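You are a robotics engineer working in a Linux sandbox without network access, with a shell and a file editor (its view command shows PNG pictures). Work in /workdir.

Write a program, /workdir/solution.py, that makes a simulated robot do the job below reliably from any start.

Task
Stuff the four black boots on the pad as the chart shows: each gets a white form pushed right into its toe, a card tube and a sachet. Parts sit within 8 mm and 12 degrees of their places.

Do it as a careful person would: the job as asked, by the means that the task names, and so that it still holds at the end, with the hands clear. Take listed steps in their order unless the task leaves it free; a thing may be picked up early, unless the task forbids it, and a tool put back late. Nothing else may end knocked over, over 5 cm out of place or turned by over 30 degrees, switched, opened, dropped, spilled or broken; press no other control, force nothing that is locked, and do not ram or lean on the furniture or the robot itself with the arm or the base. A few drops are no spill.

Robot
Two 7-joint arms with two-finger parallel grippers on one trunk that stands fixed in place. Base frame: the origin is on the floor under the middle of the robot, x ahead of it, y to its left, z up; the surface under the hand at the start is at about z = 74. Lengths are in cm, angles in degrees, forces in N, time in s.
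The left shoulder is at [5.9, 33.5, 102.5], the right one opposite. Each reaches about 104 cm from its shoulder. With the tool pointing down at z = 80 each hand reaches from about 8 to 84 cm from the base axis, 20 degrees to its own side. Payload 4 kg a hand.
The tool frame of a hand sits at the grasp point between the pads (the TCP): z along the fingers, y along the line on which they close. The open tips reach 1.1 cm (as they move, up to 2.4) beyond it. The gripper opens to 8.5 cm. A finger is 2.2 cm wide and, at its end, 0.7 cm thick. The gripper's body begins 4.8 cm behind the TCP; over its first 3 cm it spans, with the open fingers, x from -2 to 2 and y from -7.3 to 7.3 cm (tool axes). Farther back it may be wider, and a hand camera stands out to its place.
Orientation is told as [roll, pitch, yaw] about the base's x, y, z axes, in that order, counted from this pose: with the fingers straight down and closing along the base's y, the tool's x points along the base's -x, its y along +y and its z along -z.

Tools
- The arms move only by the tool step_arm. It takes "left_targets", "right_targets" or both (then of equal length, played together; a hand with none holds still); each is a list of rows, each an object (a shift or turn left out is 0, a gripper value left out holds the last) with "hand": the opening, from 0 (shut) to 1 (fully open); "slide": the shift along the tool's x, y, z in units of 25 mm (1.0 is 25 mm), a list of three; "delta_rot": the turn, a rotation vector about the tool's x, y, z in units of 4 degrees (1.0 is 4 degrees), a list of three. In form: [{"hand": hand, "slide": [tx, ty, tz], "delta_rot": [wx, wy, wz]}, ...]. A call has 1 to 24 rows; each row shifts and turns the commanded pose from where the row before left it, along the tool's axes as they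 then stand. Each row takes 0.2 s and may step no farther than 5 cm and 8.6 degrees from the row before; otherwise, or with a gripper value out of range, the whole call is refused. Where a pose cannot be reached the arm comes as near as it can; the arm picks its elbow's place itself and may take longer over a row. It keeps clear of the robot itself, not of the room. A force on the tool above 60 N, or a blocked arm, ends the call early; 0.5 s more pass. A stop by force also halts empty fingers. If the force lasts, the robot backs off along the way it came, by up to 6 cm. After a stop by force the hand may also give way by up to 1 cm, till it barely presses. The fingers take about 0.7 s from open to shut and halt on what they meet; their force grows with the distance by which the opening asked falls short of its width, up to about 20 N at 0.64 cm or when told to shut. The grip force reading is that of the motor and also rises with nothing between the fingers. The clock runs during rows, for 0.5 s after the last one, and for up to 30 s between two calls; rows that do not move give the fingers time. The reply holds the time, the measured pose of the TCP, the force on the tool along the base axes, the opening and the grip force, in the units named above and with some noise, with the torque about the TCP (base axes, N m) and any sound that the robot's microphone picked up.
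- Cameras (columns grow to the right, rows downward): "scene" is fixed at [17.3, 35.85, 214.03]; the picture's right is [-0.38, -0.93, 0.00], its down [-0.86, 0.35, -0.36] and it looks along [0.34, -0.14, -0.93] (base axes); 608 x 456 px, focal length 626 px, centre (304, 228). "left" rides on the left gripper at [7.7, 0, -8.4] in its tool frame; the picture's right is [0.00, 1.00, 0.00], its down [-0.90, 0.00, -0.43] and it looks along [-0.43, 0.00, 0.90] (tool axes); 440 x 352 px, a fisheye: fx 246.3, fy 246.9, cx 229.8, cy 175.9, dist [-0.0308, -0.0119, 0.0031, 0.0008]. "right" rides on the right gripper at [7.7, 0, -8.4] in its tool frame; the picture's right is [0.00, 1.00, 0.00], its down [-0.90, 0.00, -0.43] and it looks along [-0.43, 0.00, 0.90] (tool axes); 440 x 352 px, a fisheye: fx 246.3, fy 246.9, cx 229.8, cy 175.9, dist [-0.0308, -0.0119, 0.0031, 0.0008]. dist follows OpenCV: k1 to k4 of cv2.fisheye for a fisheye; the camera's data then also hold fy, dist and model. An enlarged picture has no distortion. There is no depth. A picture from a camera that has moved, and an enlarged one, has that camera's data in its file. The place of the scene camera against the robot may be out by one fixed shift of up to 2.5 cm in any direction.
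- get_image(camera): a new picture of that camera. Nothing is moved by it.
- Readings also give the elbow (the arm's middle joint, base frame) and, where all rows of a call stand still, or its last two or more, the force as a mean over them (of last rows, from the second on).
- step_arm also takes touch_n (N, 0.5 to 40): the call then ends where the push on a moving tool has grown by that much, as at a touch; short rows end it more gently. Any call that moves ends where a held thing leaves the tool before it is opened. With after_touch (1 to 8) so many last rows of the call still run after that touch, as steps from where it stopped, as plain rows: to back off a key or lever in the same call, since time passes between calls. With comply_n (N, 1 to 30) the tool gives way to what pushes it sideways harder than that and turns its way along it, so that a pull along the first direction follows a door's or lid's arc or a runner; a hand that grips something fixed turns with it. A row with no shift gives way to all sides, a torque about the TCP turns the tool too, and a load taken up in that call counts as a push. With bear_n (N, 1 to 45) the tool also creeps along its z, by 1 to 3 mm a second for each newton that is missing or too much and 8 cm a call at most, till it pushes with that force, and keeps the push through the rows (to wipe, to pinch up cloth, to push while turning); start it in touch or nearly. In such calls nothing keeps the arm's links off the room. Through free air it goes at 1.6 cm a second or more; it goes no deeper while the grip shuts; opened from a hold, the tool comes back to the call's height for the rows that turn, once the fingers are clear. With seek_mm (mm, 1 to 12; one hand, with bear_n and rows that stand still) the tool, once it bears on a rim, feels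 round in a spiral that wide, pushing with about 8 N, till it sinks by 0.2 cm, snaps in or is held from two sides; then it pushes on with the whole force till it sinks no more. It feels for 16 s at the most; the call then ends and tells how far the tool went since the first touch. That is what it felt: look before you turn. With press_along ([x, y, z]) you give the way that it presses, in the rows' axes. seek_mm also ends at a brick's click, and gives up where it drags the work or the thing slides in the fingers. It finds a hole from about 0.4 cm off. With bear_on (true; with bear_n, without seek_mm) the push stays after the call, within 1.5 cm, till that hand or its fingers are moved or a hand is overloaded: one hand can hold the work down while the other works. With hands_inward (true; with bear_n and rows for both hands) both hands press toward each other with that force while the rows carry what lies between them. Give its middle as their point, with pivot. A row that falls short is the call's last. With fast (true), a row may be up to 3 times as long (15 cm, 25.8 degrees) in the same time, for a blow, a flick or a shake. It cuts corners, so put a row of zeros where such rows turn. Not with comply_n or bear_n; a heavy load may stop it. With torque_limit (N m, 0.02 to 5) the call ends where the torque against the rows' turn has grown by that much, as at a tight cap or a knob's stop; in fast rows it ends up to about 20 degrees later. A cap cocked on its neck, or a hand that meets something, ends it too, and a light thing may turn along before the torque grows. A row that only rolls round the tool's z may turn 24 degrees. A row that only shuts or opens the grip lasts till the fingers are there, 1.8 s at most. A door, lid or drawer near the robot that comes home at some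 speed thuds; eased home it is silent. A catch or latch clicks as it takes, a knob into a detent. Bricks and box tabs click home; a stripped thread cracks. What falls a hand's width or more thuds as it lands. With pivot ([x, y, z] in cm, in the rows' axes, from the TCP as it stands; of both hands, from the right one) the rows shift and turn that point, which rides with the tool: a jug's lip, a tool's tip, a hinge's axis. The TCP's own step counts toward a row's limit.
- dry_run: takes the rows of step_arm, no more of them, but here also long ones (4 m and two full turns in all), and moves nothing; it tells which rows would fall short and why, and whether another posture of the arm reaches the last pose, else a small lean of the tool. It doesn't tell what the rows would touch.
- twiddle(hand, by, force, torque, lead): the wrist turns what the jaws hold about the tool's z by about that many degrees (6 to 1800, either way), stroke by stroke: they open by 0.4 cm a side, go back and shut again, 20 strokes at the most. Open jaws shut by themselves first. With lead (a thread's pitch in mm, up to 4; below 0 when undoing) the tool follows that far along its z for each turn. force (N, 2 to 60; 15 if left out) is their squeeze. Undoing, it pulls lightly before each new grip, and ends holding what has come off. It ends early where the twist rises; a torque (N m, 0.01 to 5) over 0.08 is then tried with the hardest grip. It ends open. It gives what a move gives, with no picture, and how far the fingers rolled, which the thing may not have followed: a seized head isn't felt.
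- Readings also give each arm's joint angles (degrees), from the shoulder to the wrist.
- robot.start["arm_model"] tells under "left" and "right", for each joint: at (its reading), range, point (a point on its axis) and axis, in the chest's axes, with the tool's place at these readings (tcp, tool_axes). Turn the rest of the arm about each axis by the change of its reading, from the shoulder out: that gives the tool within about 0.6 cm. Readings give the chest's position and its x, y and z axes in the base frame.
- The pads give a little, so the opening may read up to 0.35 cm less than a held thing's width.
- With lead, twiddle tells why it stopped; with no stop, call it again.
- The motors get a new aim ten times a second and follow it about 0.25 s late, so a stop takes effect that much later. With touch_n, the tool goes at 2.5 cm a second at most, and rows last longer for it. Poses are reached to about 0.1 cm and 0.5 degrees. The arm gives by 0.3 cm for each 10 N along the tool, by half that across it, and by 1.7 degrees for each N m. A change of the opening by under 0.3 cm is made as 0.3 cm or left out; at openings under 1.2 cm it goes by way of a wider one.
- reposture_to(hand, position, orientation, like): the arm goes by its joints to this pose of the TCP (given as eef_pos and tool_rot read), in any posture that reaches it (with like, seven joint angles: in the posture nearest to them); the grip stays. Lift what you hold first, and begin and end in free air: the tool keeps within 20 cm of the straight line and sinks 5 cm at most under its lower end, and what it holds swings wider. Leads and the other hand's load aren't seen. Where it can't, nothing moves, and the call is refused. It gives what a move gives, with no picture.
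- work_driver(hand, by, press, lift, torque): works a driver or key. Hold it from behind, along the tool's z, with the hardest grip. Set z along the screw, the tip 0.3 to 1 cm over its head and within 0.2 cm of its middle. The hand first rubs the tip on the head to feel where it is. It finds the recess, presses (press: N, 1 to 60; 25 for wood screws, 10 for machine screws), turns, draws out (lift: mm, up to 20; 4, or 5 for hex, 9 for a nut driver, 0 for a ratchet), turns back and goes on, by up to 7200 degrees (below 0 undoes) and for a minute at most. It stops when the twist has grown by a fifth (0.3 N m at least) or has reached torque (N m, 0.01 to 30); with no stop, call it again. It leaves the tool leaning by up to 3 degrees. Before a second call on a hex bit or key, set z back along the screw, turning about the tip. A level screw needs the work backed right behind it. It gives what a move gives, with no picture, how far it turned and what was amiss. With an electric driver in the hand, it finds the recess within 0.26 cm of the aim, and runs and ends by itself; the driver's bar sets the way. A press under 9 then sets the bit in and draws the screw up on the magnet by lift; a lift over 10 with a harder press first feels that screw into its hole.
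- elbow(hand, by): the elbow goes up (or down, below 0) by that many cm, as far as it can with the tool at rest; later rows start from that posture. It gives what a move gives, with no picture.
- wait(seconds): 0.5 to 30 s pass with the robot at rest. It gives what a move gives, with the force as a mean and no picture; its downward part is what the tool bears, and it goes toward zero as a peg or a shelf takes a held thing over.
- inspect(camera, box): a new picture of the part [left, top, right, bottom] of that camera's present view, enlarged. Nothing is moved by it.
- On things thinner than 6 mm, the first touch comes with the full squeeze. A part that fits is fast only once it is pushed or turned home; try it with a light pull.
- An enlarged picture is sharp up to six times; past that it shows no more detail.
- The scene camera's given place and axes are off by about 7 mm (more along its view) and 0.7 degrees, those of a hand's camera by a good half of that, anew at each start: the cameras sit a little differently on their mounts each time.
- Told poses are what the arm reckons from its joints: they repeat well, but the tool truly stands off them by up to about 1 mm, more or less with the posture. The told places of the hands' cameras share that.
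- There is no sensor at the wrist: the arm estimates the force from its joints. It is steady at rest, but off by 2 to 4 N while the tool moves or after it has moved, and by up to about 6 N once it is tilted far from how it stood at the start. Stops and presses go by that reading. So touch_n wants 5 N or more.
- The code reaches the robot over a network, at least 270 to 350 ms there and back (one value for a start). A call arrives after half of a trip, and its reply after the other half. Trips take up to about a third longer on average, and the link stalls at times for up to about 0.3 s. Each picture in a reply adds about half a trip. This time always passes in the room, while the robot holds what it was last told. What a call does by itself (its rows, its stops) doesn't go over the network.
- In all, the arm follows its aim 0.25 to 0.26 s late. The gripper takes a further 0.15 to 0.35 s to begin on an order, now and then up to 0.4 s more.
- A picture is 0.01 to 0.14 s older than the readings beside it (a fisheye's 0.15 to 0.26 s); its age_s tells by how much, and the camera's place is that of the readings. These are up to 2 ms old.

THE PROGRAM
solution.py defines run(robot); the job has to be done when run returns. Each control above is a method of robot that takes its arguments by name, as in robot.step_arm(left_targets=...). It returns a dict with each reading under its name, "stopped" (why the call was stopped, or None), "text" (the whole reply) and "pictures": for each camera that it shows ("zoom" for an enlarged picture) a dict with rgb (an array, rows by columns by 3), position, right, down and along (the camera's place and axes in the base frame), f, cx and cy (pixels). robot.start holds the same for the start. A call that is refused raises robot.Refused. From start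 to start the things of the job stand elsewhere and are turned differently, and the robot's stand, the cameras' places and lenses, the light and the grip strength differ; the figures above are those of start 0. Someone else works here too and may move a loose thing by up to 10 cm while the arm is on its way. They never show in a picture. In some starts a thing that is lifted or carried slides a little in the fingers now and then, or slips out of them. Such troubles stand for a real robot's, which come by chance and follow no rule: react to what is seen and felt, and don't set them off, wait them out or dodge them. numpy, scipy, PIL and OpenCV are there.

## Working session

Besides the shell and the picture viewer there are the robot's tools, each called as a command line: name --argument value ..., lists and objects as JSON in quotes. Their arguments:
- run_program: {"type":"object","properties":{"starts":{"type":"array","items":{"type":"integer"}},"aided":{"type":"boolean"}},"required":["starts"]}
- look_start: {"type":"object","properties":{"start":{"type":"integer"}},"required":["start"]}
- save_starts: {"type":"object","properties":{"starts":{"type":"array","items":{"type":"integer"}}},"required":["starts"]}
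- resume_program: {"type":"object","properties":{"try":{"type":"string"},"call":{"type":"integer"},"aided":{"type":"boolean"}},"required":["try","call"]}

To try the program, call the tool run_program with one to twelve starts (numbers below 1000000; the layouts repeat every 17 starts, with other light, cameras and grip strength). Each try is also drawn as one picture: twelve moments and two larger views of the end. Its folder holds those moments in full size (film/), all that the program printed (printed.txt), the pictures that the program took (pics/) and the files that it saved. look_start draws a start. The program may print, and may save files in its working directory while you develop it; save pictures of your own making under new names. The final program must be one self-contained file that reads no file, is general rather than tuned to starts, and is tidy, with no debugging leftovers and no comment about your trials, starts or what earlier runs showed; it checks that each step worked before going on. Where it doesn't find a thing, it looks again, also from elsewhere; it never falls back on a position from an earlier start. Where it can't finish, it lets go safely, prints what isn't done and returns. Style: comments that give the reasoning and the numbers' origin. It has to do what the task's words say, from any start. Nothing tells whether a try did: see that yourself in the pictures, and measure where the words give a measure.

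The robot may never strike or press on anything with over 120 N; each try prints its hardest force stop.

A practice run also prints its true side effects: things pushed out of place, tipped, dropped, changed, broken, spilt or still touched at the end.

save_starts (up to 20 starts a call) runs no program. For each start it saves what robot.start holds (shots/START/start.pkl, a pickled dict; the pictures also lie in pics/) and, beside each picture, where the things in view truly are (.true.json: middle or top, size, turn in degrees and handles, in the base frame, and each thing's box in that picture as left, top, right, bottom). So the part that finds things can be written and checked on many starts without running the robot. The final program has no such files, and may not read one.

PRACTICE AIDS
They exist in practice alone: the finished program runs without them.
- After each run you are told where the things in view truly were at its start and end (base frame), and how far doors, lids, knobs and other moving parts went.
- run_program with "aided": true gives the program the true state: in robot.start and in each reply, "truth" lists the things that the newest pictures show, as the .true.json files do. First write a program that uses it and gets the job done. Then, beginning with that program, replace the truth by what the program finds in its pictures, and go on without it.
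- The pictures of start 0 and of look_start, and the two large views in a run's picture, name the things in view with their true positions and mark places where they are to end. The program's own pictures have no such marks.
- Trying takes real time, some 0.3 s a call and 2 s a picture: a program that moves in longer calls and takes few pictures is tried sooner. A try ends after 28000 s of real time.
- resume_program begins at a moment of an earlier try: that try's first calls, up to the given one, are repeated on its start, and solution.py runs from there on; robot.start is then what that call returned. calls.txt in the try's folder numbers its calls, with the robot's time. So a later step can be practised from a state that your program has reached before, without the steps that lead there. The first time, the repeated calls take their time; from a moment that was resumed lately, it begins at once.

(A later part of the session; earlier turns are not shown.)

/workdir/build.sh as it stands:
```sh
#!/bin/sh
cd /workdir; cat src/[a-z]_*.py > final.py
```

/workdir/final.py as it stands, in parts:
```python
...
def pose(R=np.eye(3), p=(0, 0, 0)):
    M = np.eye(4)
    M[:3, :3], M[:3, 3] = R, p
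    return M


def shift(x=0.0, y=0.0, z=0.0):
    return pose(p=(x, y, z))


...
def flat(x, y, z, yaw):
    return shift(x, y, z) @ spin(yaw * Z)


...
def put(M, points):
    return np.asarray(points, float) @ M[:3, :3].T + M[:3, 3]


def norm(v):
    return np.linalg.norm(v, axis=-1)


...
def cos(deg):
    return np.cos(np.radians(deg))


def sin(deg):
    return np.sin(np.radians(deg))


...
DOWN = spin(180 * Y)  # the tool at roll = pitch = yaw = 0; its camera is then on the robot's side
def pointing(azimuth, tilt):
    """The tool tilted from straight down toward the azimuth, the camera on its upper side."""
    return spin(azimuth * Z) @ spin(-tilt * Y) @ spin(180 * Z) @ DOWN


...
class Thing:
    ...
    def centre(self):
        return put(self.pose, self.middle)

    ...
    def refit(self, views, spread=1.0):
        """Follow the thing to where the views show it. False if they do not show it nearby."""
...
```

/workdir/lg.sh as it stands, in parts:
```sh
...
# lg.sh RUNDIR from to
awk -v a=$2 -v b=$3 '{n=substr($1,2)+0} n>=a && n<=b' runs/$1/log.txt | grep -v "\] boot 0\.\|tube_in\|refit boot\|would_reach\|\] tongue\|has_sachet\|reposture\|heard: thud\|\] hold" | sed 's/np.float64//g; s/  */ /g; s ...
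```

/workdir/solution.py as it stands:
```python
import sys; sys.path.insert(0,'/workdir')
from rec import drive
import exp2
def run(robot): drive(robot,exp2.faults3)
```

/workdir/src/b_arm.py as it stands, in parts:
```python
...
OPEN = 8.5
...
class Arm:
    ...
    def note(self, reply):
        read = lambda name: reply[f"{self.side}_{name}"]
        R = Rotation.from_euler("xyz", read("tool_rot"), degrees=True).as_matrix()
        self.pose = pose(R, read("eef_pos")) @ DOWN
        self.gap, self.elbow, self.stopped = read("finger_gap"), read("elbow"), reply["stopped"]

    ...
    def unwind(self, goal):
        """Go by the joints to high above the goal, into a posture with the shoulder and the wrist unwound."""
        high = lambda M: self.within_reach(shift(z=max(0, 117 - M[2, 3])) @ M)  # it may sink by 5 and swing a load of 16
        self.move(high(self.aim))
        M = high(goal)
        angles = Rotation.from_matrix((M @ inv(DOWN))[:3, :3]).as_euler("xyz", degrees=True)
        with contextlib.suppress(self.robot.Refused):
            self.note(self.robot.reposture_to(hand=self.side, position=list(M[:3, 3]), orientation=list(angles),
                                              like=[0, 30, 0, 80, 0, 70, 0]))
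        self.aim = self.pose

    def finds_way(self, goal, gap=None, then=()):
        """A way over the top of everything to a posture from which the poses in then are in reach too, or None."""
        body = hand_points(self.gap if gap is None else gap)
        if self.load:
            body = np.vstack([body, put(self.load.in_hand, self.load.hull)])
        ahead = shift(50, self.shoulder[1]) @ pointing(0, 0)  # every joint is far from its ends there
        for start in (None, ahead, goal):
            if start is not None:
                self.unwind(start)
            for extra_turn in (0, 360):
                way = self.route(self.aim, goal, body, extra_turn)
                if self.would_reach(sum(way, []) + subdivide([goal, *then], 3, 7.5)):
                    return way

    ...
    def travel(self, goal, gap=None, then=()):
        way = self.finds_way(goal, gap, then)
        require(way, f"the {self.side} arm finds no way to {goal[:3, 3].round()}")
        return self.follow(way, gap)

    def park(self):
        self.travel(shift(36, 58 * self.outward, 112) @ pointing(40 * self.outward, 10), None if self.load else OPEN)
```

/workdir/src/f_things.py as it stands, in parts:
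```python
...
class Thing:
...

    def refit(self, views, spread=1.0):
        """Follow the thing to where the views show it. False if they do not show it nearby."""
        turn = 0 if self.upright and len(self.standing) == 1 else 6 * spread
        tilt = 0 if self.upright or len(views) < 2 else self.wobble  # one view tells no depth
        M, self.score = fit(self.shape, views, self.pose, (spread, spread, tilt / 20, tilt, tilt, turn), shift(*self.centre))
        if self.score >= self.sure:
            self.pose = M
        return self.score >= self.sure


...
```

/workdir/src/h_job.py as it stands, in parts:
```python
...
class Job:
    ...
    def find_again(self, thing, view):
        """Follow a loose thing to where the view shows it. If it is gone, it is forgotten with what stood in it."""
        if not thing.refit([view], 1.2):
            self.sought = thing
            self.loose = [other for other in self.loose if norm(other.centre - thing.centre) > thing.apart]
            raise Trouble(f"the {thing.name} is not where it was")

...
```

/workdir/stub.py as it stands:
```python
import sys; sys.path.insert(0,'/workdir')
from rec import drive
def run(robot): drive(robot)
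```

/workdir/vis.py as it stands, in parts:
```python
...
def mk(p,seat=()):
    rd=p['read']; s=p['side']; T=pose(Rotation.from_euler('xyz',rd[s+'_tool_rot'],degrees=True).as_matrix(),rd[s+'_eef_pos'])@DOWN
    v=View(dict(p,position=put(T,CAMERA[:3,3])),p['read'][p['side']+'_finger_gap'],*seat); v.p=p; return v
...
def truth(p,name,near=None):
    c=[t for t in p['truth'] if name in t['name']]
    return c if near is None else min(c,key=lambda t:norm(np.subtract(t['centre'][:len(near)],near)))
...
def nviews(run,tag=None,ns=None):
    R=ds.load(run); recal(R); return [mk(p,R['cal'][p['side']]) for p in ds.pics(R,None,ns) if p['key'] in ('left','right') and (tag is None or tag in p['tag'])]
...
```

```bash
cd /workdir && cat > t53.py <<'E'
from vis import *
rng=np.random.default_rng(0)
for kind,tag,name,z in ((Tube,'bring_tube.approach','tube',74),(Form,'bring_form.approach','form',74)):
    out=[]
    for run in ('33.7','33.3','31.5','33.9'):
        for v in nviews(run,tag):
            T=pose(Rotation.from_euler('xyz',v.p['read'][v.p['side']+'_tool_rot'],degrees=True).as_matrix(),v.p['read'][v.p['side']+'_eef_pos'])@DOWN
            c=truth(v.p,name,put(T,(0,0,15)))
            if c['tilt']>5 or norm(put(T,(0,0,15))-c['centre'])>9: continue
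            for k in range(5):
                d,a=rng.uniform(1.5,5),rng.uniform(0,360); t=kind(flat(c['centre'][0]+d*cos(a),c['centre'][1]+d*sin(a),74,c['yaw'])); t.sure=0; t.refit([v],1.2)
                out.append((t.score,norm(t.centre[:2]-c['centre'][:2]),d))
    A=np.array(out); bad=A[A[:,1]>0.7]; print(name,len(A),'found',(A[:,1]<=0.7).sum(),'wrong',len(bad),bad[np.argsort(-bad[:,0])[:8]].round(2).tolist())
E
python t53.py; python ds.py 33.3 320-331,408-419 4 0.8 0.9
```

```text
tube 95 found 20 wrong 75 [[0.3, 1.16, 2.87], [0.29, 1.28, 2.78], [0.29, 1.26, 1.97], [0.28, 0.79, 2.92], [0.28, 1.59, 3.05], [0.27, 1.67, 2.43], [0.27, 1.58, 3.2], [0.27, 1.11, 2.55]]
form 115 found 34 wrong 81 [[0.55, 0.75, 2.19], [0.45, 1.47, 3.28], [0.38, 1.65, 3.21], [0.35, 0.99, 2.31], [0.35, 0.93, 2.87], [0.34, 1.17, 3.24], [0.34, 1.68, 2.53], [0.33, 1.12, 3.17]]
```

View /workdir/v/a.png

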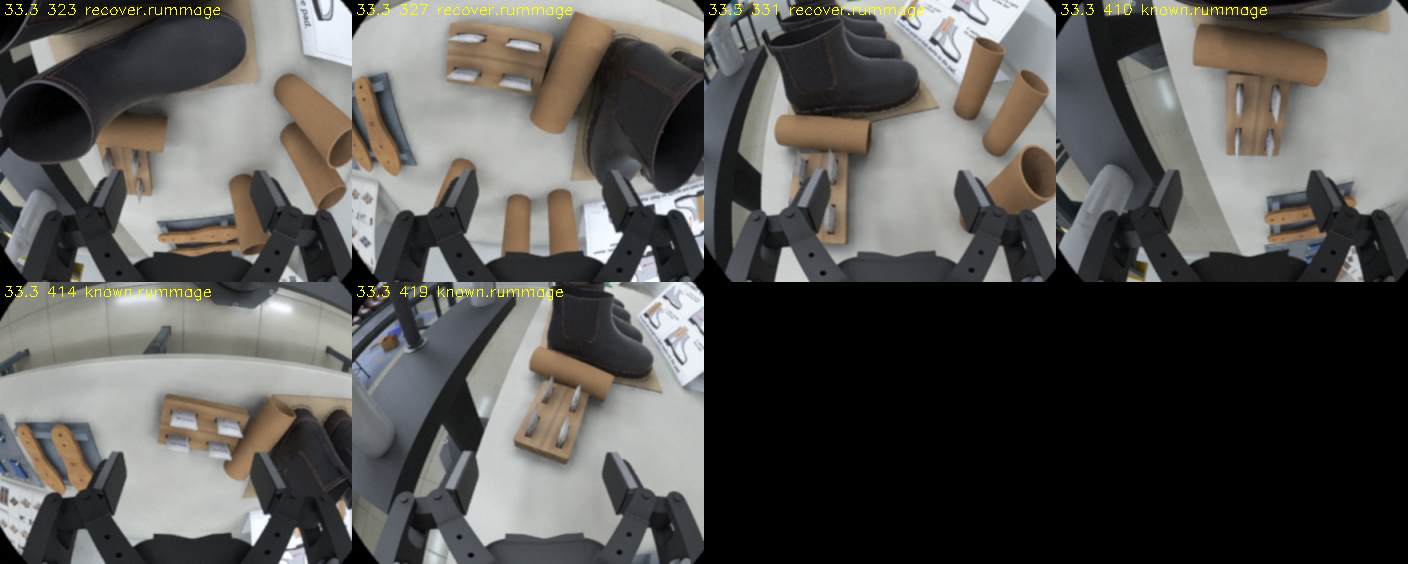

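```bash
cd /workdir && sed -i 's/t.sure=0; t.refit(\[v\],1.2)/t.sure*=0.75; ok=all(t.refit([v],1.2) for _ in range(2))/; s/out.append((t.score,/out.append((t.score*ok,/' t53.py && python t53.py
```

```text
tube 95 found 17 wrong 78 [[0.0, 3.73, 3.73], [0.0, 4.35, 4.35], [0.0, 3.62, 3.62], [0.0, 3.4, 3.4], [0.0, 4.36, 4.36], [0.0, 4.5, 4.5], [0.0, 4.05, 4.05], [0.0, 4.52, 4.52]]
form 115 found 51 wrong 64 [[0.55, 0.76, 2.19], [0.55, 0.75, 3.28], [0.55, 0.79, 3.21], [0.38, 0.87, 4.3], [0.38, 2.78, 3.36], [0.35, 1.27, 4.26], [0.34, 1.47, 4.22], [0.33, 0.71, 3.98]]
```

```bash
cd /workdir && python - <<'E'
def sub(f,a,b,n=1):
    s=open(f).read(); assert s.count(a)>=1,(f,a); open(f,'w').write(s.replace(a,b) if n==0 else s.replace(a,b,n))
A='src/b_arm.py'; J='src/h_job.py'; T='src/f_things.py'
sub(T,'''    def refit(self, views, spread=1.0):''','''    def refit(self, views, spread=1.0, lenience=1.0):''')
sub(T,'''        if self.score >= self.sure:
            self.pose = M
        return self.score >= self.sure''','''        if shown := self.score >= lenience * self.sure:
            self.pose = M
        return shown''')
sub(J,'''        if not thing.refit([view], 1.2):
            self.sought''','''        # Where it is expected a weaker match will do. The second fit follows one that lay at the first one's limit.
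        if not all(thing.refit([view], 1.2, 0.75) for _ in range(2)):
            self.sought''')
sub(A,"ahead = shift(50, self.shoulder[1]) @ pointing(0, 0)  # every joint is far from its ends there",
      "ahead = shift(42, self.shoulder[1]) @ pointing(0, 0)  # the upper arm is upright there, so it unwinds freely")
sub(A,'''        with contextlib.suppress(self.robot.Refused):
            self.note(self.robot.reposture_to(hand=self.side, position=list(M[:3, 3]), orientation=list(angles),
                                              like=[0, 30, 0, 80, 0, 70, 0]))
''','''        x, y, _ = M[:3, 3] - self.shoulder
        like = [-self.outward * np.degrees(np.arctan2(y, x)), 20, 0, 60, 0, 100, 0]  # the elbow up, toward the tool
        with contextlib.suppress(self.robot.Refused):
            self.note(self.robot.reposture_to(hand=self.side, position=list(M[:3, 3]), orientation=list(angles), like=like))
''')
sub(A,'''        self.travel(shift(36, 58 * self.outward, 112) @ pointing(40 * self.outward, 10), None if self.load else OPEN)''',
'''        """Out to its own side, elbow and all."""
        rest = shift(42, 66 * self.outward, 117) @ pointing(40 * self.outward, 10)
        self.travel(rest, None if self.load else OPEN)
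        self.unwind(rest)''')
E
./build.sh; cp stub.py solution.py; python -c "import final"
```

```text
(no output)
```

run_program --starts '[46,44,38,40,42,48]' --aided true

```text
start 46: the program ran to its end; ended at 812 s after 410 calls; force stops 0; side effects: none; picture: runs/034_start46/film.png
truly, at the start (base frame, cm): marked boot pad middle [46.1, 12.3, 74.2], turned -90.0 degrees; left black boot middle [46.0, 30.5, 84.2], turned 0.0 degrees; right black boot middle [46.0, 19.3, 84.2], turned 0.0 degrees; left black boot middle [46.0, 5.3, 84.2], turned 0.0 degrees; right black boot middle [46.1, -5.9, 84.2], turned 0.0 degrees; white shoe form middle [37.4, 42.6, 78.9], turned 1.0 degrees; card tube middle [58.8, -21.5, 82.0], turned -115.0 degrees; silica gel sachet middle [35.0, -19.7, 77.1], turned -99.0 degrees; white shoe form middle [35.8, 54.9, 78.9], turned -16.0 degrees; card tube middle [48.9, -27.8, 82.0], turned -29.0 degrees; silica gel sachet middle [33.8, -26.8, 77.1], turned -99.0 degrees; white shoe form middle [55.4, 43.0, 78.9], turned 3.0 degrees; card tube middle [74.2, -15.1, 82.0], turned 80.0 degrees; silica gel sachet middle [39.9, -20.5, 77.1], turned -99.0 degrees; white shoe form middle [60.1, 55.6, 78.9], turned -8.0 degrees; card tube middle [55.2, -37.5, 82.0], turned -30.0 degrees
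truly, at the end (base frame, cm): marked boot pad middle [46.1, 12.3, 74.2], turned -90.0 degrees; left black boot middle [46.0, 30.5, 84.2], turned 0.0 degrees; right black boot middle [46.0, 19.3, 84.2], turned 0.0 degrees; left black boot middle [46.1, 5.3, 84.2], turned 0.0 degrees; right black boot middle [46.1, -5.6, 84.2], turned -2.0 degrees; white shoe form middle [50.0, -5.6, 81.4], turned -1.0 degrees; card tube middle [37.8, 30.4, 85.7], turned -115.0 degrees; silica gel sachet middle [38.4, -5.4, 80.3], turned 179.0 degrees; white shoe form middle [49.9, 30.5, 81.4], turned -1.0 degrees; card tube middle [38.1, 19.3, 85.7], turned -29.0 degrees; white shoe form middle [49.9, 19.2, 81.4], turned 2.0 degrees; card tube middle [38.1, 5.3, 85.7], turned 35.0 degrees; white shoe form middle [50.0, 5.3, 81.4], turned -1.0 degrees; card tube middle [38.0, -5.5, 85.7], turned -31.0 degrees; link plate middle [35.2, 71.6, 77.2], turned 0.0 degrees; left sole middle [47.4, -65.9, 76.7], turned 0.0 degrees
[409] Done: each boot has its form, tube and sachet.
cpu 64 calls 410 t 811.4

start 44: the program ran to its end; ended at 883 s after 434 calls; force stops 0; side effects: none; picture: runs/034_start44/film.png
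truly, at the start (base frame, cm): marked boot pad middle [47.2, 26.5, 74.2], turned -90.0 degrees; left black boot middle [47.1, 44.7, 84.2], turned 0.0 degrees; right black boot middle [47.1, 33.5, 84.2], turned 0.0 degrees; left black boot middle [47.1, 19.5, 84.2], turned 0.0 degrees; right black boot middle [47.1, 8.3, 84.2], turned 0.0 degrees; white shoe form middle [36.6, 58.4, 78.9], turned 1.0 degrees; card tube middle [48.9, -6.9, 82.0], turned 105.0 degrees; silica gel sachet middle [35.0, -9.9, 77.1], turned -100.0 degrees; white shoe form middle [37.5, 69.4, 78.9], turned 4.0 degrees; card tube middle [46.7, -27.0, 82.0], turned 95.0 degrees; silica gel sachet middle [33.8, -17.0, 77.1], turned -100.0 degrees; white shoe form middle [57.8, 58.8, 78.9], turned -3.0 degrees; card tube middle [66.5, -4.1, 82.0], turned 151.0 degrees; silica gel sachet middle [39.9, -10.8, 77.1], turned -100.0 degrees; white shoe form middle [57.0, 70.0, 78.9], turned -18.0 degrees; card tube middle [56.9, -16.2, 82.0], turned 41.0 degrees
truly, at the end (base frame, cm): marked boot pad middle [47.2, 26.5, 74.2], turned -90.0 degrees; left black boot middle [47.1, 44.7, 84.2], turned 0.0 degrees; right black boot middle [47.1, 33.5, 84.2], turned 0.0 degrees; left black boot middle [47.1, 19.5, 84.2], turned 0.0 degrees; right black boot middle [47.1, 8.3, 84.2], turned 0.0 degrees; white shoe form middle [51.1, 44.7, 81.4], turned -1.0 degrees; card tube middle [39.4, 44.8, 85.7], turned 104.0 degrees; silica gel sachet middle [39.1, 8.4, 80.3], turned 161.0 degrees; white shoe form middle [51.0, 33.4, 81.4], turned 1.0 degrees; card tube middle [39.1, 8.3, 85.7], turned 79.0 degrees; silica gel sachet middle [39.6, 33.4, 80.3], turned 178.0 degrees; white shoe form middle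 [50.9, 19.7, 81.4], turned -1.0 degrees; card tube middle [39.2, 33.4, 85.7], turned 121.0 degrees; white shoe form middle [51.0, 8.3, 81.4], turned 0.0 degrees; card tube middle [39.3, 19.5, 85.7], turned 86.0 degrees; silica gel sachet middle [39.7, 44.8, 80.3], turned -180.0 degrees
[433] Done: each boot has its form, tube and sachet.
cpu 67 calls 434 t 882.6

start 38: the program ran to its end; ended at 1006 s after 473 calls; force stops 0; side effects: none; picture: runs/034_start38/film.png
truly, at the start (base frame, cm): marked boot pad middle [48.4, 22.3, 74.2], turned -89.0 degrees; left black boot middle [48.1, 40.4, 84.2], turned 1.0 degrees; right black boot middle [48.3, 29.3, 84.2], turned 1.0 degrees; left black boot middle [48.4, 15.2, 84.2], turned 1.0 degrees; right black boot middle [48.6, 4.1, 84.2], turned 1.0 degrees; white shoe form middle [34.6, 53.0, 78.9], turned 3.0 degrees; card tube middle [51.8, -14.0, 82.0], turned -74.0 degrees; silica gel sachet middle [29.6, -11.7, 77.1], turned -78.0 degrees; white shoe form middle [36.8, 63.8, 78.9], turned -9.0 degrees; card tube middle [54.9, -26.0, 82.0], turned 41.0 degrees; silica gel sachet middle [31.0, -18.8, 77.1], turned -78.0 degrees; white shoe form middle [55.4, 53.1, 78.9], turned -2.0 degrees; card tube middle [60.2, -8.5, 82.0], turned 77.0 degrees; silica gel sachet middle [34.4, -10.7, 77.1], turned -78.0 degrees; white shoe form middle [67.6, 63.1, 78.9], turned -1.0 degrees; card tube middle [73.5, -14.4, 82.0], turned -43.0 degrees
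truly, at the end (base frame, cm): marked boot pad middle [48.5, 22.3, 74.2], turned -89.0 degrees; left black boot middle [48.1, 40.4, 84.2], turned 1.0 degrees; right black boot middle [48.3, 29.3, 84.2], turned 1.0 degrees; left black boot middle [48.5, 15.2, 84.2], turned 1.0 degrees; right black boot middle [48.6, 4.1, 84.2], turned 1.0 degrees; white shoe form middle [51.9, 40.7, 81.4], turned 0.0 degrees; card tube middle [40.4, 15.1, 85.7], turned -74.0 degrees; silica gel sachet middle [40.9, 4.0, 80.3], turned -179.0 degrees; white shoe form middle [46.5, 29.3, 82.0], turned 2.0 degrees; card tube middle [40.6, 3.9, 85.7], turned 57.0 degrees; white shoe form middle [52.2, 15.5, 81.4], turned 0.0 degrees; card tube middle [40.0, 40.5, 85.7], turned 76.0 degrees; white shoe form middle [52.6, 4.1, 81.4], turned 2.0 degrees; card tube middle [73.5, -14.4, 82.0], turned -43.0 degrees; silica gel sachet middle [35.9, -17.7, 77.1], turned -78.0 degrees; left sole middle [47.4, -55.9, 76.7], turned 0.0 degrees
[472] Not done: boot 2 from the left, from the form on.
cpu 61 calls 473 t 1005.5

start 40: the program ran to its end; ended at 941 s after 492 calls; force stops 0; side effects: none; picture: runs/034_start40/film.png
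truly, at the start (base frame, cm): marked boot pad middle [53.6, 16.7, 74.2], turned -89.0 degrees; left black boot middle [53.1, 34.9, 84.2], turned 1.0 degrees; right black boot middle [53.4, 23.8, 84.2], turned 1.0 degrees; left black boot middle [53.7, 9.7, 84.2], turned 1.0 degrees; right black boot middle [54.0, -1.4, 84.2], turned 1.0 degrees; white shoe form middle [40.1, 48.2, 78.9], turned 3.0 degrees; card tube middle [55.3, -17.4, 82.0], turned 152.0 degrees; silica gel sachet middle [37.0, -14.5, 77.1], turned -100.0 degrees; white shoe form middle [41.2, 59.7, 78.9], turned -2.0 degrees; card tube middle [47.7, -31.9, 82.0], turned -139.0 degrees; silica gel sachet middle [35.8, -21.6, 77.1], turned -100.0 degrees; white shoe form middle [62.3, 48.9, 78.9], turned 3.0 degrees; card tube middle [67.2, -13.8, 82.0], turned 19.0 degrees; silica gel sachet middle [41.9, -15.3, 77.1], turned -100.0 degrees; white shoe form middle [66.9, 59.1, 78.9], turned 10.0 degrees; card tube middle [66.0, -29.5, 82.0], turned -71.0 degrees
truly, at the end (base frame, cm): marked boot pad middle [53.7, 16.8, 74.2], turned -89.0 degrees; left black boot middle [53.1, 34.9, 84.2], turned 1.0 degrees; right black boot middle [53.4, 23.8, 84.2], turned 1.0 degrees; left black boot middle [53.9, 9.8, 84.2], turned 1.0 degrees; right black boot middle [54.0, -1.4, 84.2], turned 1.0 degrees; white shoe form middle [57.1, 34.9, 81.4], turned 2.0 degrees; card tube middle [44.9, 34.8, 85.7], turned -164.0 degrees; silica gel sachet middle [46.4, -1.7, 80.3], turned -177.0 degrees; white shoe form middle [57.2, 23.9, 81.4], turned 2.0 degrees; card tube middle [46.1, 9.6, 85.7], turned -137.0 degrees; white shoe form middle [57.5, 9.9, 81.4], turned 3.0 degrees; card tube middle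 [45.4, 23.6, 85.7], turned -10.0 degrees; white shoe form middle [57.8, -1.4, 81.4], turned 5.0 degrees; card tube middle [46.0, -1.7, 85.7], turned -103.0 degrees; link plate middle [40.2, 76.6, 77.2], turned 0.0 degrees; left sole middle [52.4, -60.9, 76.7], turned 0.0 degrees
[274] Trouble: the tube slipped out.
[311] Trouble: the right arm finds no way to [ 40.  -2. 113.].
[491] Done: each boot has its form, tube and sachet.
cpu 71 calls 492 t 940.5

start 42: the program ran to its end; ended at 818 s after 403 calls; force stops 0; side effects: none; picture: runs/034_start42/film.png
truly, at the start (base frame, cm): marked boot pad middle [57.2, 21.5, 74.2], turned -90.0 degrees; left black boot middle [57.1, 39.7, 84.2], turned 0.0 degrees; right black boot middle [57.1, 28.5, 84.2], turned 0.0 degrees; left black boot middle [57.1, 14.5, 84.2], turned 0.0 degrees; right black boot middle [57.1, 3.3, 84.2], turned 0.0 degrees; white shoe form middle [45.7, 51.8, 78.9], turned -1.0 degrees; card tube middle [60.9, -11.5, 82.0], turned -163.0 degrees; silica gel sachet middle [42.1, -15.9, 77.1], turned -85.0 degrees; white shoe form middle [45.5, 63.5, 78.9], turned -16.0 degrees; card tube middle [60.2, -24.5, 82.0], turned -81.0 degrees; silica gel sachet middle [42.7, -23.1, 77.1], turned -85.0 degrees; white shoe form middle [67.6, 53.9, 78.9], turned 2.0 degrees; card tube middle [85.5, -3.2, 82.0], turned -133.0 degrees; silica gel sachet middle [47.1, -15.5, 77.1], turned -85.0 degrees; white shoe form middle [64.0, 64.3, 78.9], turned -4.0 degrees; card tube middle [78.4, -19.4, 82.0], turned -69.0 degrees
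truly, at the end (base frame, cm): marked boot pad middle [57.2, 21.5, 74.2], turned -90.0 degrees; left black boot middle [57.1, 39.7, 84.2], turned 0.0 degrees; right black boot middle [57.1, 28.5, 84.2], turned 0.0 degrees; left black boot middle [57.1, 14.5, 84.2], turned 0.0 degrees; right black boot middle [57.1, 3.3, 84.2], turned 0.0 degrees; card tube middle [49.5, 39.7, 85.7], turned -119.0 degrees; silica gel sachet middle [49.5, 3.2, 80.3], turned -179.0 degrees; card tube middle [49.2, 28.4, 85.7], turned -96.0 degrees; white shoe form middle [61.1, 14.5, 81.4], turned -1.0 degrees; card tube middle [49.1, 3.2, 85.7], turned 167.0 degrees; white shoe form middle [61.1, 3.4, 81.4], turned 1.0 degrees; card tube middle [49.3, 14.5, 85.7], turned -39.0 degrees; link plate middle [45.2, 81.6, 77.2], turned 0.0 degrees; left sole middle [57.4, -55.9, 76.7], turned 0.0 degrees; size plug middle [52.7, 81.8, 76.3], turned -90.0 degrees; link pin middle [44.5, 86.6, 77.4], turned -90.0 degrees
[402] Done: each boot has its form, tube and sachet.
cpu 59 calls 403 t 817.7

start 48: the program ran to its end; ended at 908 s after 456 calls; force stops 0; side effects: none; picture: runs/034_start48/film.png
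truly, at the start (base frame, cm): marked boot pad middle [48.7, 27.0, 74.2], turned -90.0 degrees; left black boot middle [48.6, 45.2, 84.2], turned 0.0 degrees; right black boot middle [48.6, 34.1, 84.2], turned 0.0 degrees; left black boot middle [48.7, 20.0, 84.2], turned 0.0 degrees; right black boot middle [48.7, 8.9, 84.2], turned 0.0 degrees; white shoe form middle [35.7, 57.8, 78.9], turned 0.0 degrees; card tube middle [51.5, -6.6, 82.0], turned -69.0 degrees; silica gel sachet middle [34.6, -4.1, 77.1], turned -95.0 degrees; white shoe form middle [35.9, 72.5, 78.9], turned 1.0 degrees; card tube middle [48.0, -21.8, 82.0], turned -1.0 degrees; silica gel sachet middle [34.0, -11.3, 77.1], turned -95.0 degrees; white shoe form middle [56.3, 58.3, 78.9], turned -4.0 degrees; card tube middle [78.4, 1.9, 82.0], turned 159.0 degrees; silica gel sachet middle [39.6, -4.5, 77.1], turned -95.0 degrees; white shoe form middle [62.2, 70.7, 78.9], turned 9.0 degrees; card tube middle [65.3, -4.3, 82.0], turned -170.0 degrees
truly, at the end (base frame, cm): marked boot pad middle [48.8, 27.0, 74.2], turned -90.0 degrees; left black boot middle [48.6, 45.2, 84.2], turned 0.0 degrees; right black boot middle [48.7, 34.2, 84.2], turned 0.0 degrees; left black boot middle [48.7, 20.0, 84.2], turned 0.0 degrees; right black boot middle [48.7, 8.9, 84.2], turned 0.0 degrees; white shoe form middle [52.4, 45.3, 81.4], turned 0.0 degrees; card tube middle [40.6, 45.3, 85.7], turned -70.0 degrees; silica gel sachet middle [41.0, 8.6, 80.3], turned -179.0 degrees; white shoe form middle [52.7, 34.2, 81.4], turned 0.0 degrees; card tube middle [41.0, 19.9, 85.7], turned 15.0 degrees; white shoe form middle [52.6, 20.2, 81.4], turned -2.0 degrees; card tube middle [40.6, 8.8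, 85.7], turned 84.0 degrees; white shoe form middle [52.7, 8.8, 81.4], turned 1.0 degrees; card tube middle [41.0, 34.1, 85.7], turned 140.0 degrees; silica gel sachet middle [40.9, 45.1, 80.3], turned -179.0 degrees; left sole middle [47.5, -50.9, 76.7], turned 0.0 degrees
[225] Trouble: the tube slipped out.
[455] Done: each boot has its form, tube and sachet.
cpu 67 calls 456 t 907.6
```

```bash
cd /workdir && awk '{n=substr($1,2)+0} (n>=92 && n<=175)' runs/034_start38/log.txt | sed 's/np.float64//g; s/  */ /g; s/\[ /[/g; s/(1 is at the shoulder)//; s/hand would fall short//' | cut -c1-170 | head -50;  awk '{n=substr($1,2)+0} (n>=268 && n<=340)' runs/034_start40/log.txt | grep -v "\] boot 0\.\|tube_in" | sed 's/np.float64//g; s/  */ /g; s/\[ /[/g; s/(1 is at the shoulder)//; s/hand would fall short//' | cut -c1-200; grep -h JUDGE runs/034*/log.txt | sed 's/  */ /g; s/\[ /[/g' | cut -d' ' -f3-
```

```text
[98] boot 0.87 [41.22 40.49 91. ] 0.4 err [-0.03 0.14] yaw 1.0 tilt 0
[98] tongue -4.34 83
[101] boot 0.87 [41.45 29.09 91. ] 0.7 err [-0. -0.12] yaw 1.0 tilt 0
[101] tongue None 6
[105] refit form 0.55 [36.97 63.75 77. ] -9.2 err [0.17 -0.05] yaw -9.0 tilt 3
[105] refit form 0.55 [36.97 63.75 77. ] -9.2 err [0.17 -0.05] yaw -9.0 tilt 3
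[109] took form left gap 0.72 tilt 61
[112] hold 0.48 0.48/0.48 [-3.16 -0.87 9.89] gap 0.72 err [0.09 -0.31] yaw 3.0 tilt 56 boot ((0.39465047362257677), array([-0.48, -0.26]))
[120] boot 0.87 [41.47 29.12 91. ] 0.7 err [0.02 -0.1 ] yaw 1.0 tilt 0
[120] tongue -11.08 81
[129] boot 0.87 [41.45 29.14 91. ] 0.7 err [-0. -0.08] yaw 1.0 tilt 0
[129] tongue -11.07 82
[138] boot 0.88 [41.44 29.12 91. ] 0.7 err [-0.01 -0.09] yaw 1.0 tilt 0
[138] tongue -11.07 85
[147] boot 0.87 [41.45 29.12 91. ] 0.8 err [0. -0.09] yaw 1.0 tilt 0
[147] tongue -11.08 82
[156] boot 0.87 [41.45 29.1 91. ] 0.7 err [-0. -0.12] yaw 1.0 tilt 0
[156] tongue -11.08 79
[165] boot 0.86 [41.43 29.1 91. ] 0.7 err [-0.02 -0.11] yaw 1.0 tilt 0
[165] tongue -11.07 82
[174] boot 0.86 [41.49 29.1 91. ] 0.7 err [0.04 -0.12] yaw 1.0 tilt 0
[174] tongue -11.08 80
[268] refit tube 0.85 [66.03 -29.56 82. ] 0.0 err [0.03 -0.06] yaw -71.0 tilt 0
[268] refit tube 0.85 [66.03 -29.56 82. ] 0.0 err [0.03 -0.06] yaw -71.0 tilt 0
[272] took tube right gap 5.43 tilt 10
[274] tube_step.bring_tube stopped: stopped in row 4 (right hand): the held thing left the tool; the commanded pose is now the
[274] PRINT Trouble: the tube slipped out.
[291] rummage [66.03 -29.57 91.26] tube[66.3 -29.4 82. ]0.82[0. 0. 1.]
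[297] refit tube 0.90 [66.3 -29.45 82. ] 0.0 err [-0. -0.05] yaw -75.0 tilt 0
[297] refit tube 0.90 [66.3 -29.45 82. ] 0.0 err [-0. -0.05] yaw -75.0 tilt 0
[301] took tube right gap 5.36 tilt 0
[302] bring_tube.would_reach dry: right : row 15, 16, 17, 18, 19 (row 15: joint 6, 7 at its end ; short by 2.0 cm and 0.0 degrees; another posture of t
[303] bring_tube.would_reach dry: right : row 4, 5, 6, 7, 8, 9, 10, 11, 12, 13, 20, 21, 22 (row 4: joint 6, 7 at its end ; short by 0.8 cm and 9.0 degr
[305] reposture_to REFUSED it found no way there; nothing moved
[306] bring_tube.would_reach dry: right : row 11, 14 (row 11: joint 6, 7 at its end ; short by 2.6 cm and 0.0 degrees; another posture of the arm reach
[307] bring_tube.would_reach dry: right : row 2, 3, 4, 5, 6, 7, 8, 9, 10, 11, 12, 20, 21 (row 2: joint 6, 7 at its end ; short by 0.4 cm and 4.0 degree
[309] reposture_to REFUSED it found no way there; nothing moved
[310] bring_tube.would_reach dry: right : row 11, 14 (row 11: joint 6, 7 at its end ; short by 2.0 cm and 0.0 degrees; another posture of the arm reach
[311] bring_tube.would_reach dry: right : row 2, 3, 4, 5, 6, 7, 8, 9, 10, 11, 12, 20, 21 (row 2: joint 6, 7 at its end ; short by 0.4 cm and 4.0 degree
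[311] PRINT Trouble: the right arm finds no way to [40. -2. 113.].
[321] rummage.would_reach dry: right : row 8, 9, 10, 11, 12, 13, 14 (row 8: joint 7 at its end ; short by 0.8 cm and 5.0 degrees; another posture of
[325] recover.rummage said: ['right hand out of reach, approached as far as the arm can: row 1']
[327] recover.rummage said: ['right hand out of reach, approached as far as the arm can: row 1']
[329] rummage.would_reach dry: right : row 15, 16, 17, 18 (row 15: joint 5, 7 at its end ; short by 1.3 cm and 7.0 degrees; another posture of the a
[338] rummage [66.3 -29.45 82. ] tube[66.3 -29.5 82. ]0.87[0. 0. 1.]
boot 0.0 0 | form [-0.1 0.2 0. ] t3 | tube [-0.1 0.2 -0.1] t1 | sachet -
boot 0.0 0 | form [-5.7 0. 0.6] t5 | tube - | sachet -
boot 0.1 0 | form [-0.2 0.2 0. ] t2 | tube [-0.1 0. -0.1] t2 | sachet [0.3 0. -0.1] t2
boot 0.0 0 | form [0.1 -0.1 0. ] t3 | tube [-0. -0.1 -0.1] t1 | sachet [0.3 0. -0.1] t2
boot 0.0 0 | form [0.1 -0.1 0. ] t3 | tube [-0.2 0. -0.1] t1 | sachet -
boot 0.0 0 | form [-0.1 0. 0. ] t3 | tube [-0. -0.1 -0.1] t1 | sachet -
boot 0.2 0 | form [-0.3 0. 0. ] t3 | tube [0.2 -0.1 -0.1] t2 | sachet -
boot 0.0 0 | form [-0.1 -0.1 0. ] t3 | tube [-0. -0.2 -0.1] t1 | sachet [0.4 -0.2 -0.1] t2
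boot 0.0 0 | form - | tube [0.4 0. -0.1] t2 | sachet [0.8 0. -0.1] t2
boot 0.0 0 | form [0.1 -0.1 0. ] t3 | tube [0.1 -0.1 -0.1] t1 | sachet -
boot 0.0 0 | form [0.1 0. 0. ] t3 | tube [0.2 0. -0.1] t2 | sachet -
boot 0.0 0 | form [0.1 0.1 0. ] t3 | tube [0. -0.1 -0.1] t1 | sachet [0.4 -0.1 -0.1] t1
boot 0.0 0 | form [0.1 0. 0. ] t3 | tube [0.3 0.1 -0.1] t2 | sachet -
boot 0.0 0 | form [-0. -0.1 0. ] t3 | tube [0.1 -0.1 -0.1] t1 | sachet [0.5 -0.1 -0.1] t2
boot 0.0 0 | form [-0.1 0.2 0. ] t3 | tube [0.2 0. -0.1] t2 | sachet [0.5 0. -0.1] t2
boot 0.0 0 | form [-0. 0. 0.] t3 | tube [0. 0. -0.1] t1 | sachet [0. 0.1 -0.1] t1
boot 0.0 0 | form [-0. 0. 0.] t3 | tube [-0.2 -0.1 -0.1] t1 | sachet -
boot 0.0 0 | form [-0. -0.1 0. ] t3 | tube [0.1 0. -0.1] t1 | sachet -
boot 0.1 0 | form [-0. 0. 0.] t3 | tube [0. 0. -0.1] t2 | sachet -
boot 0.3 -2 | form [-0. 0.1 0. ] t3 | tube [-0.1 -0.2 -0.1] t1 | sachet [0.3 -0.1 -0.1] t2
boot 0.0 0 | form [-0.1 0.1 0. ] t3 | tube [0. 0.1 -0.1] t2 | sachet [0.3 -0.1 -0.1] t6
boot 0.1 0 | form [0.1 0. 0. ] t3 | tube [0.3 -0.1 -0.1] t2 | sachet -
boot 0.0 0 | form [-0. 0.2 0. ] t3 | tube [0.3 -0.1 -0.1] t2 | sachet [-0.4 -0.1 -0.1] t2
boot 0.0 0 | form [0.1 -0.1 0. ] t3 | tube [-0.1 -0.1 -0.1] t1 | sachet [0.3 -0.3 -0.1] t5
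```

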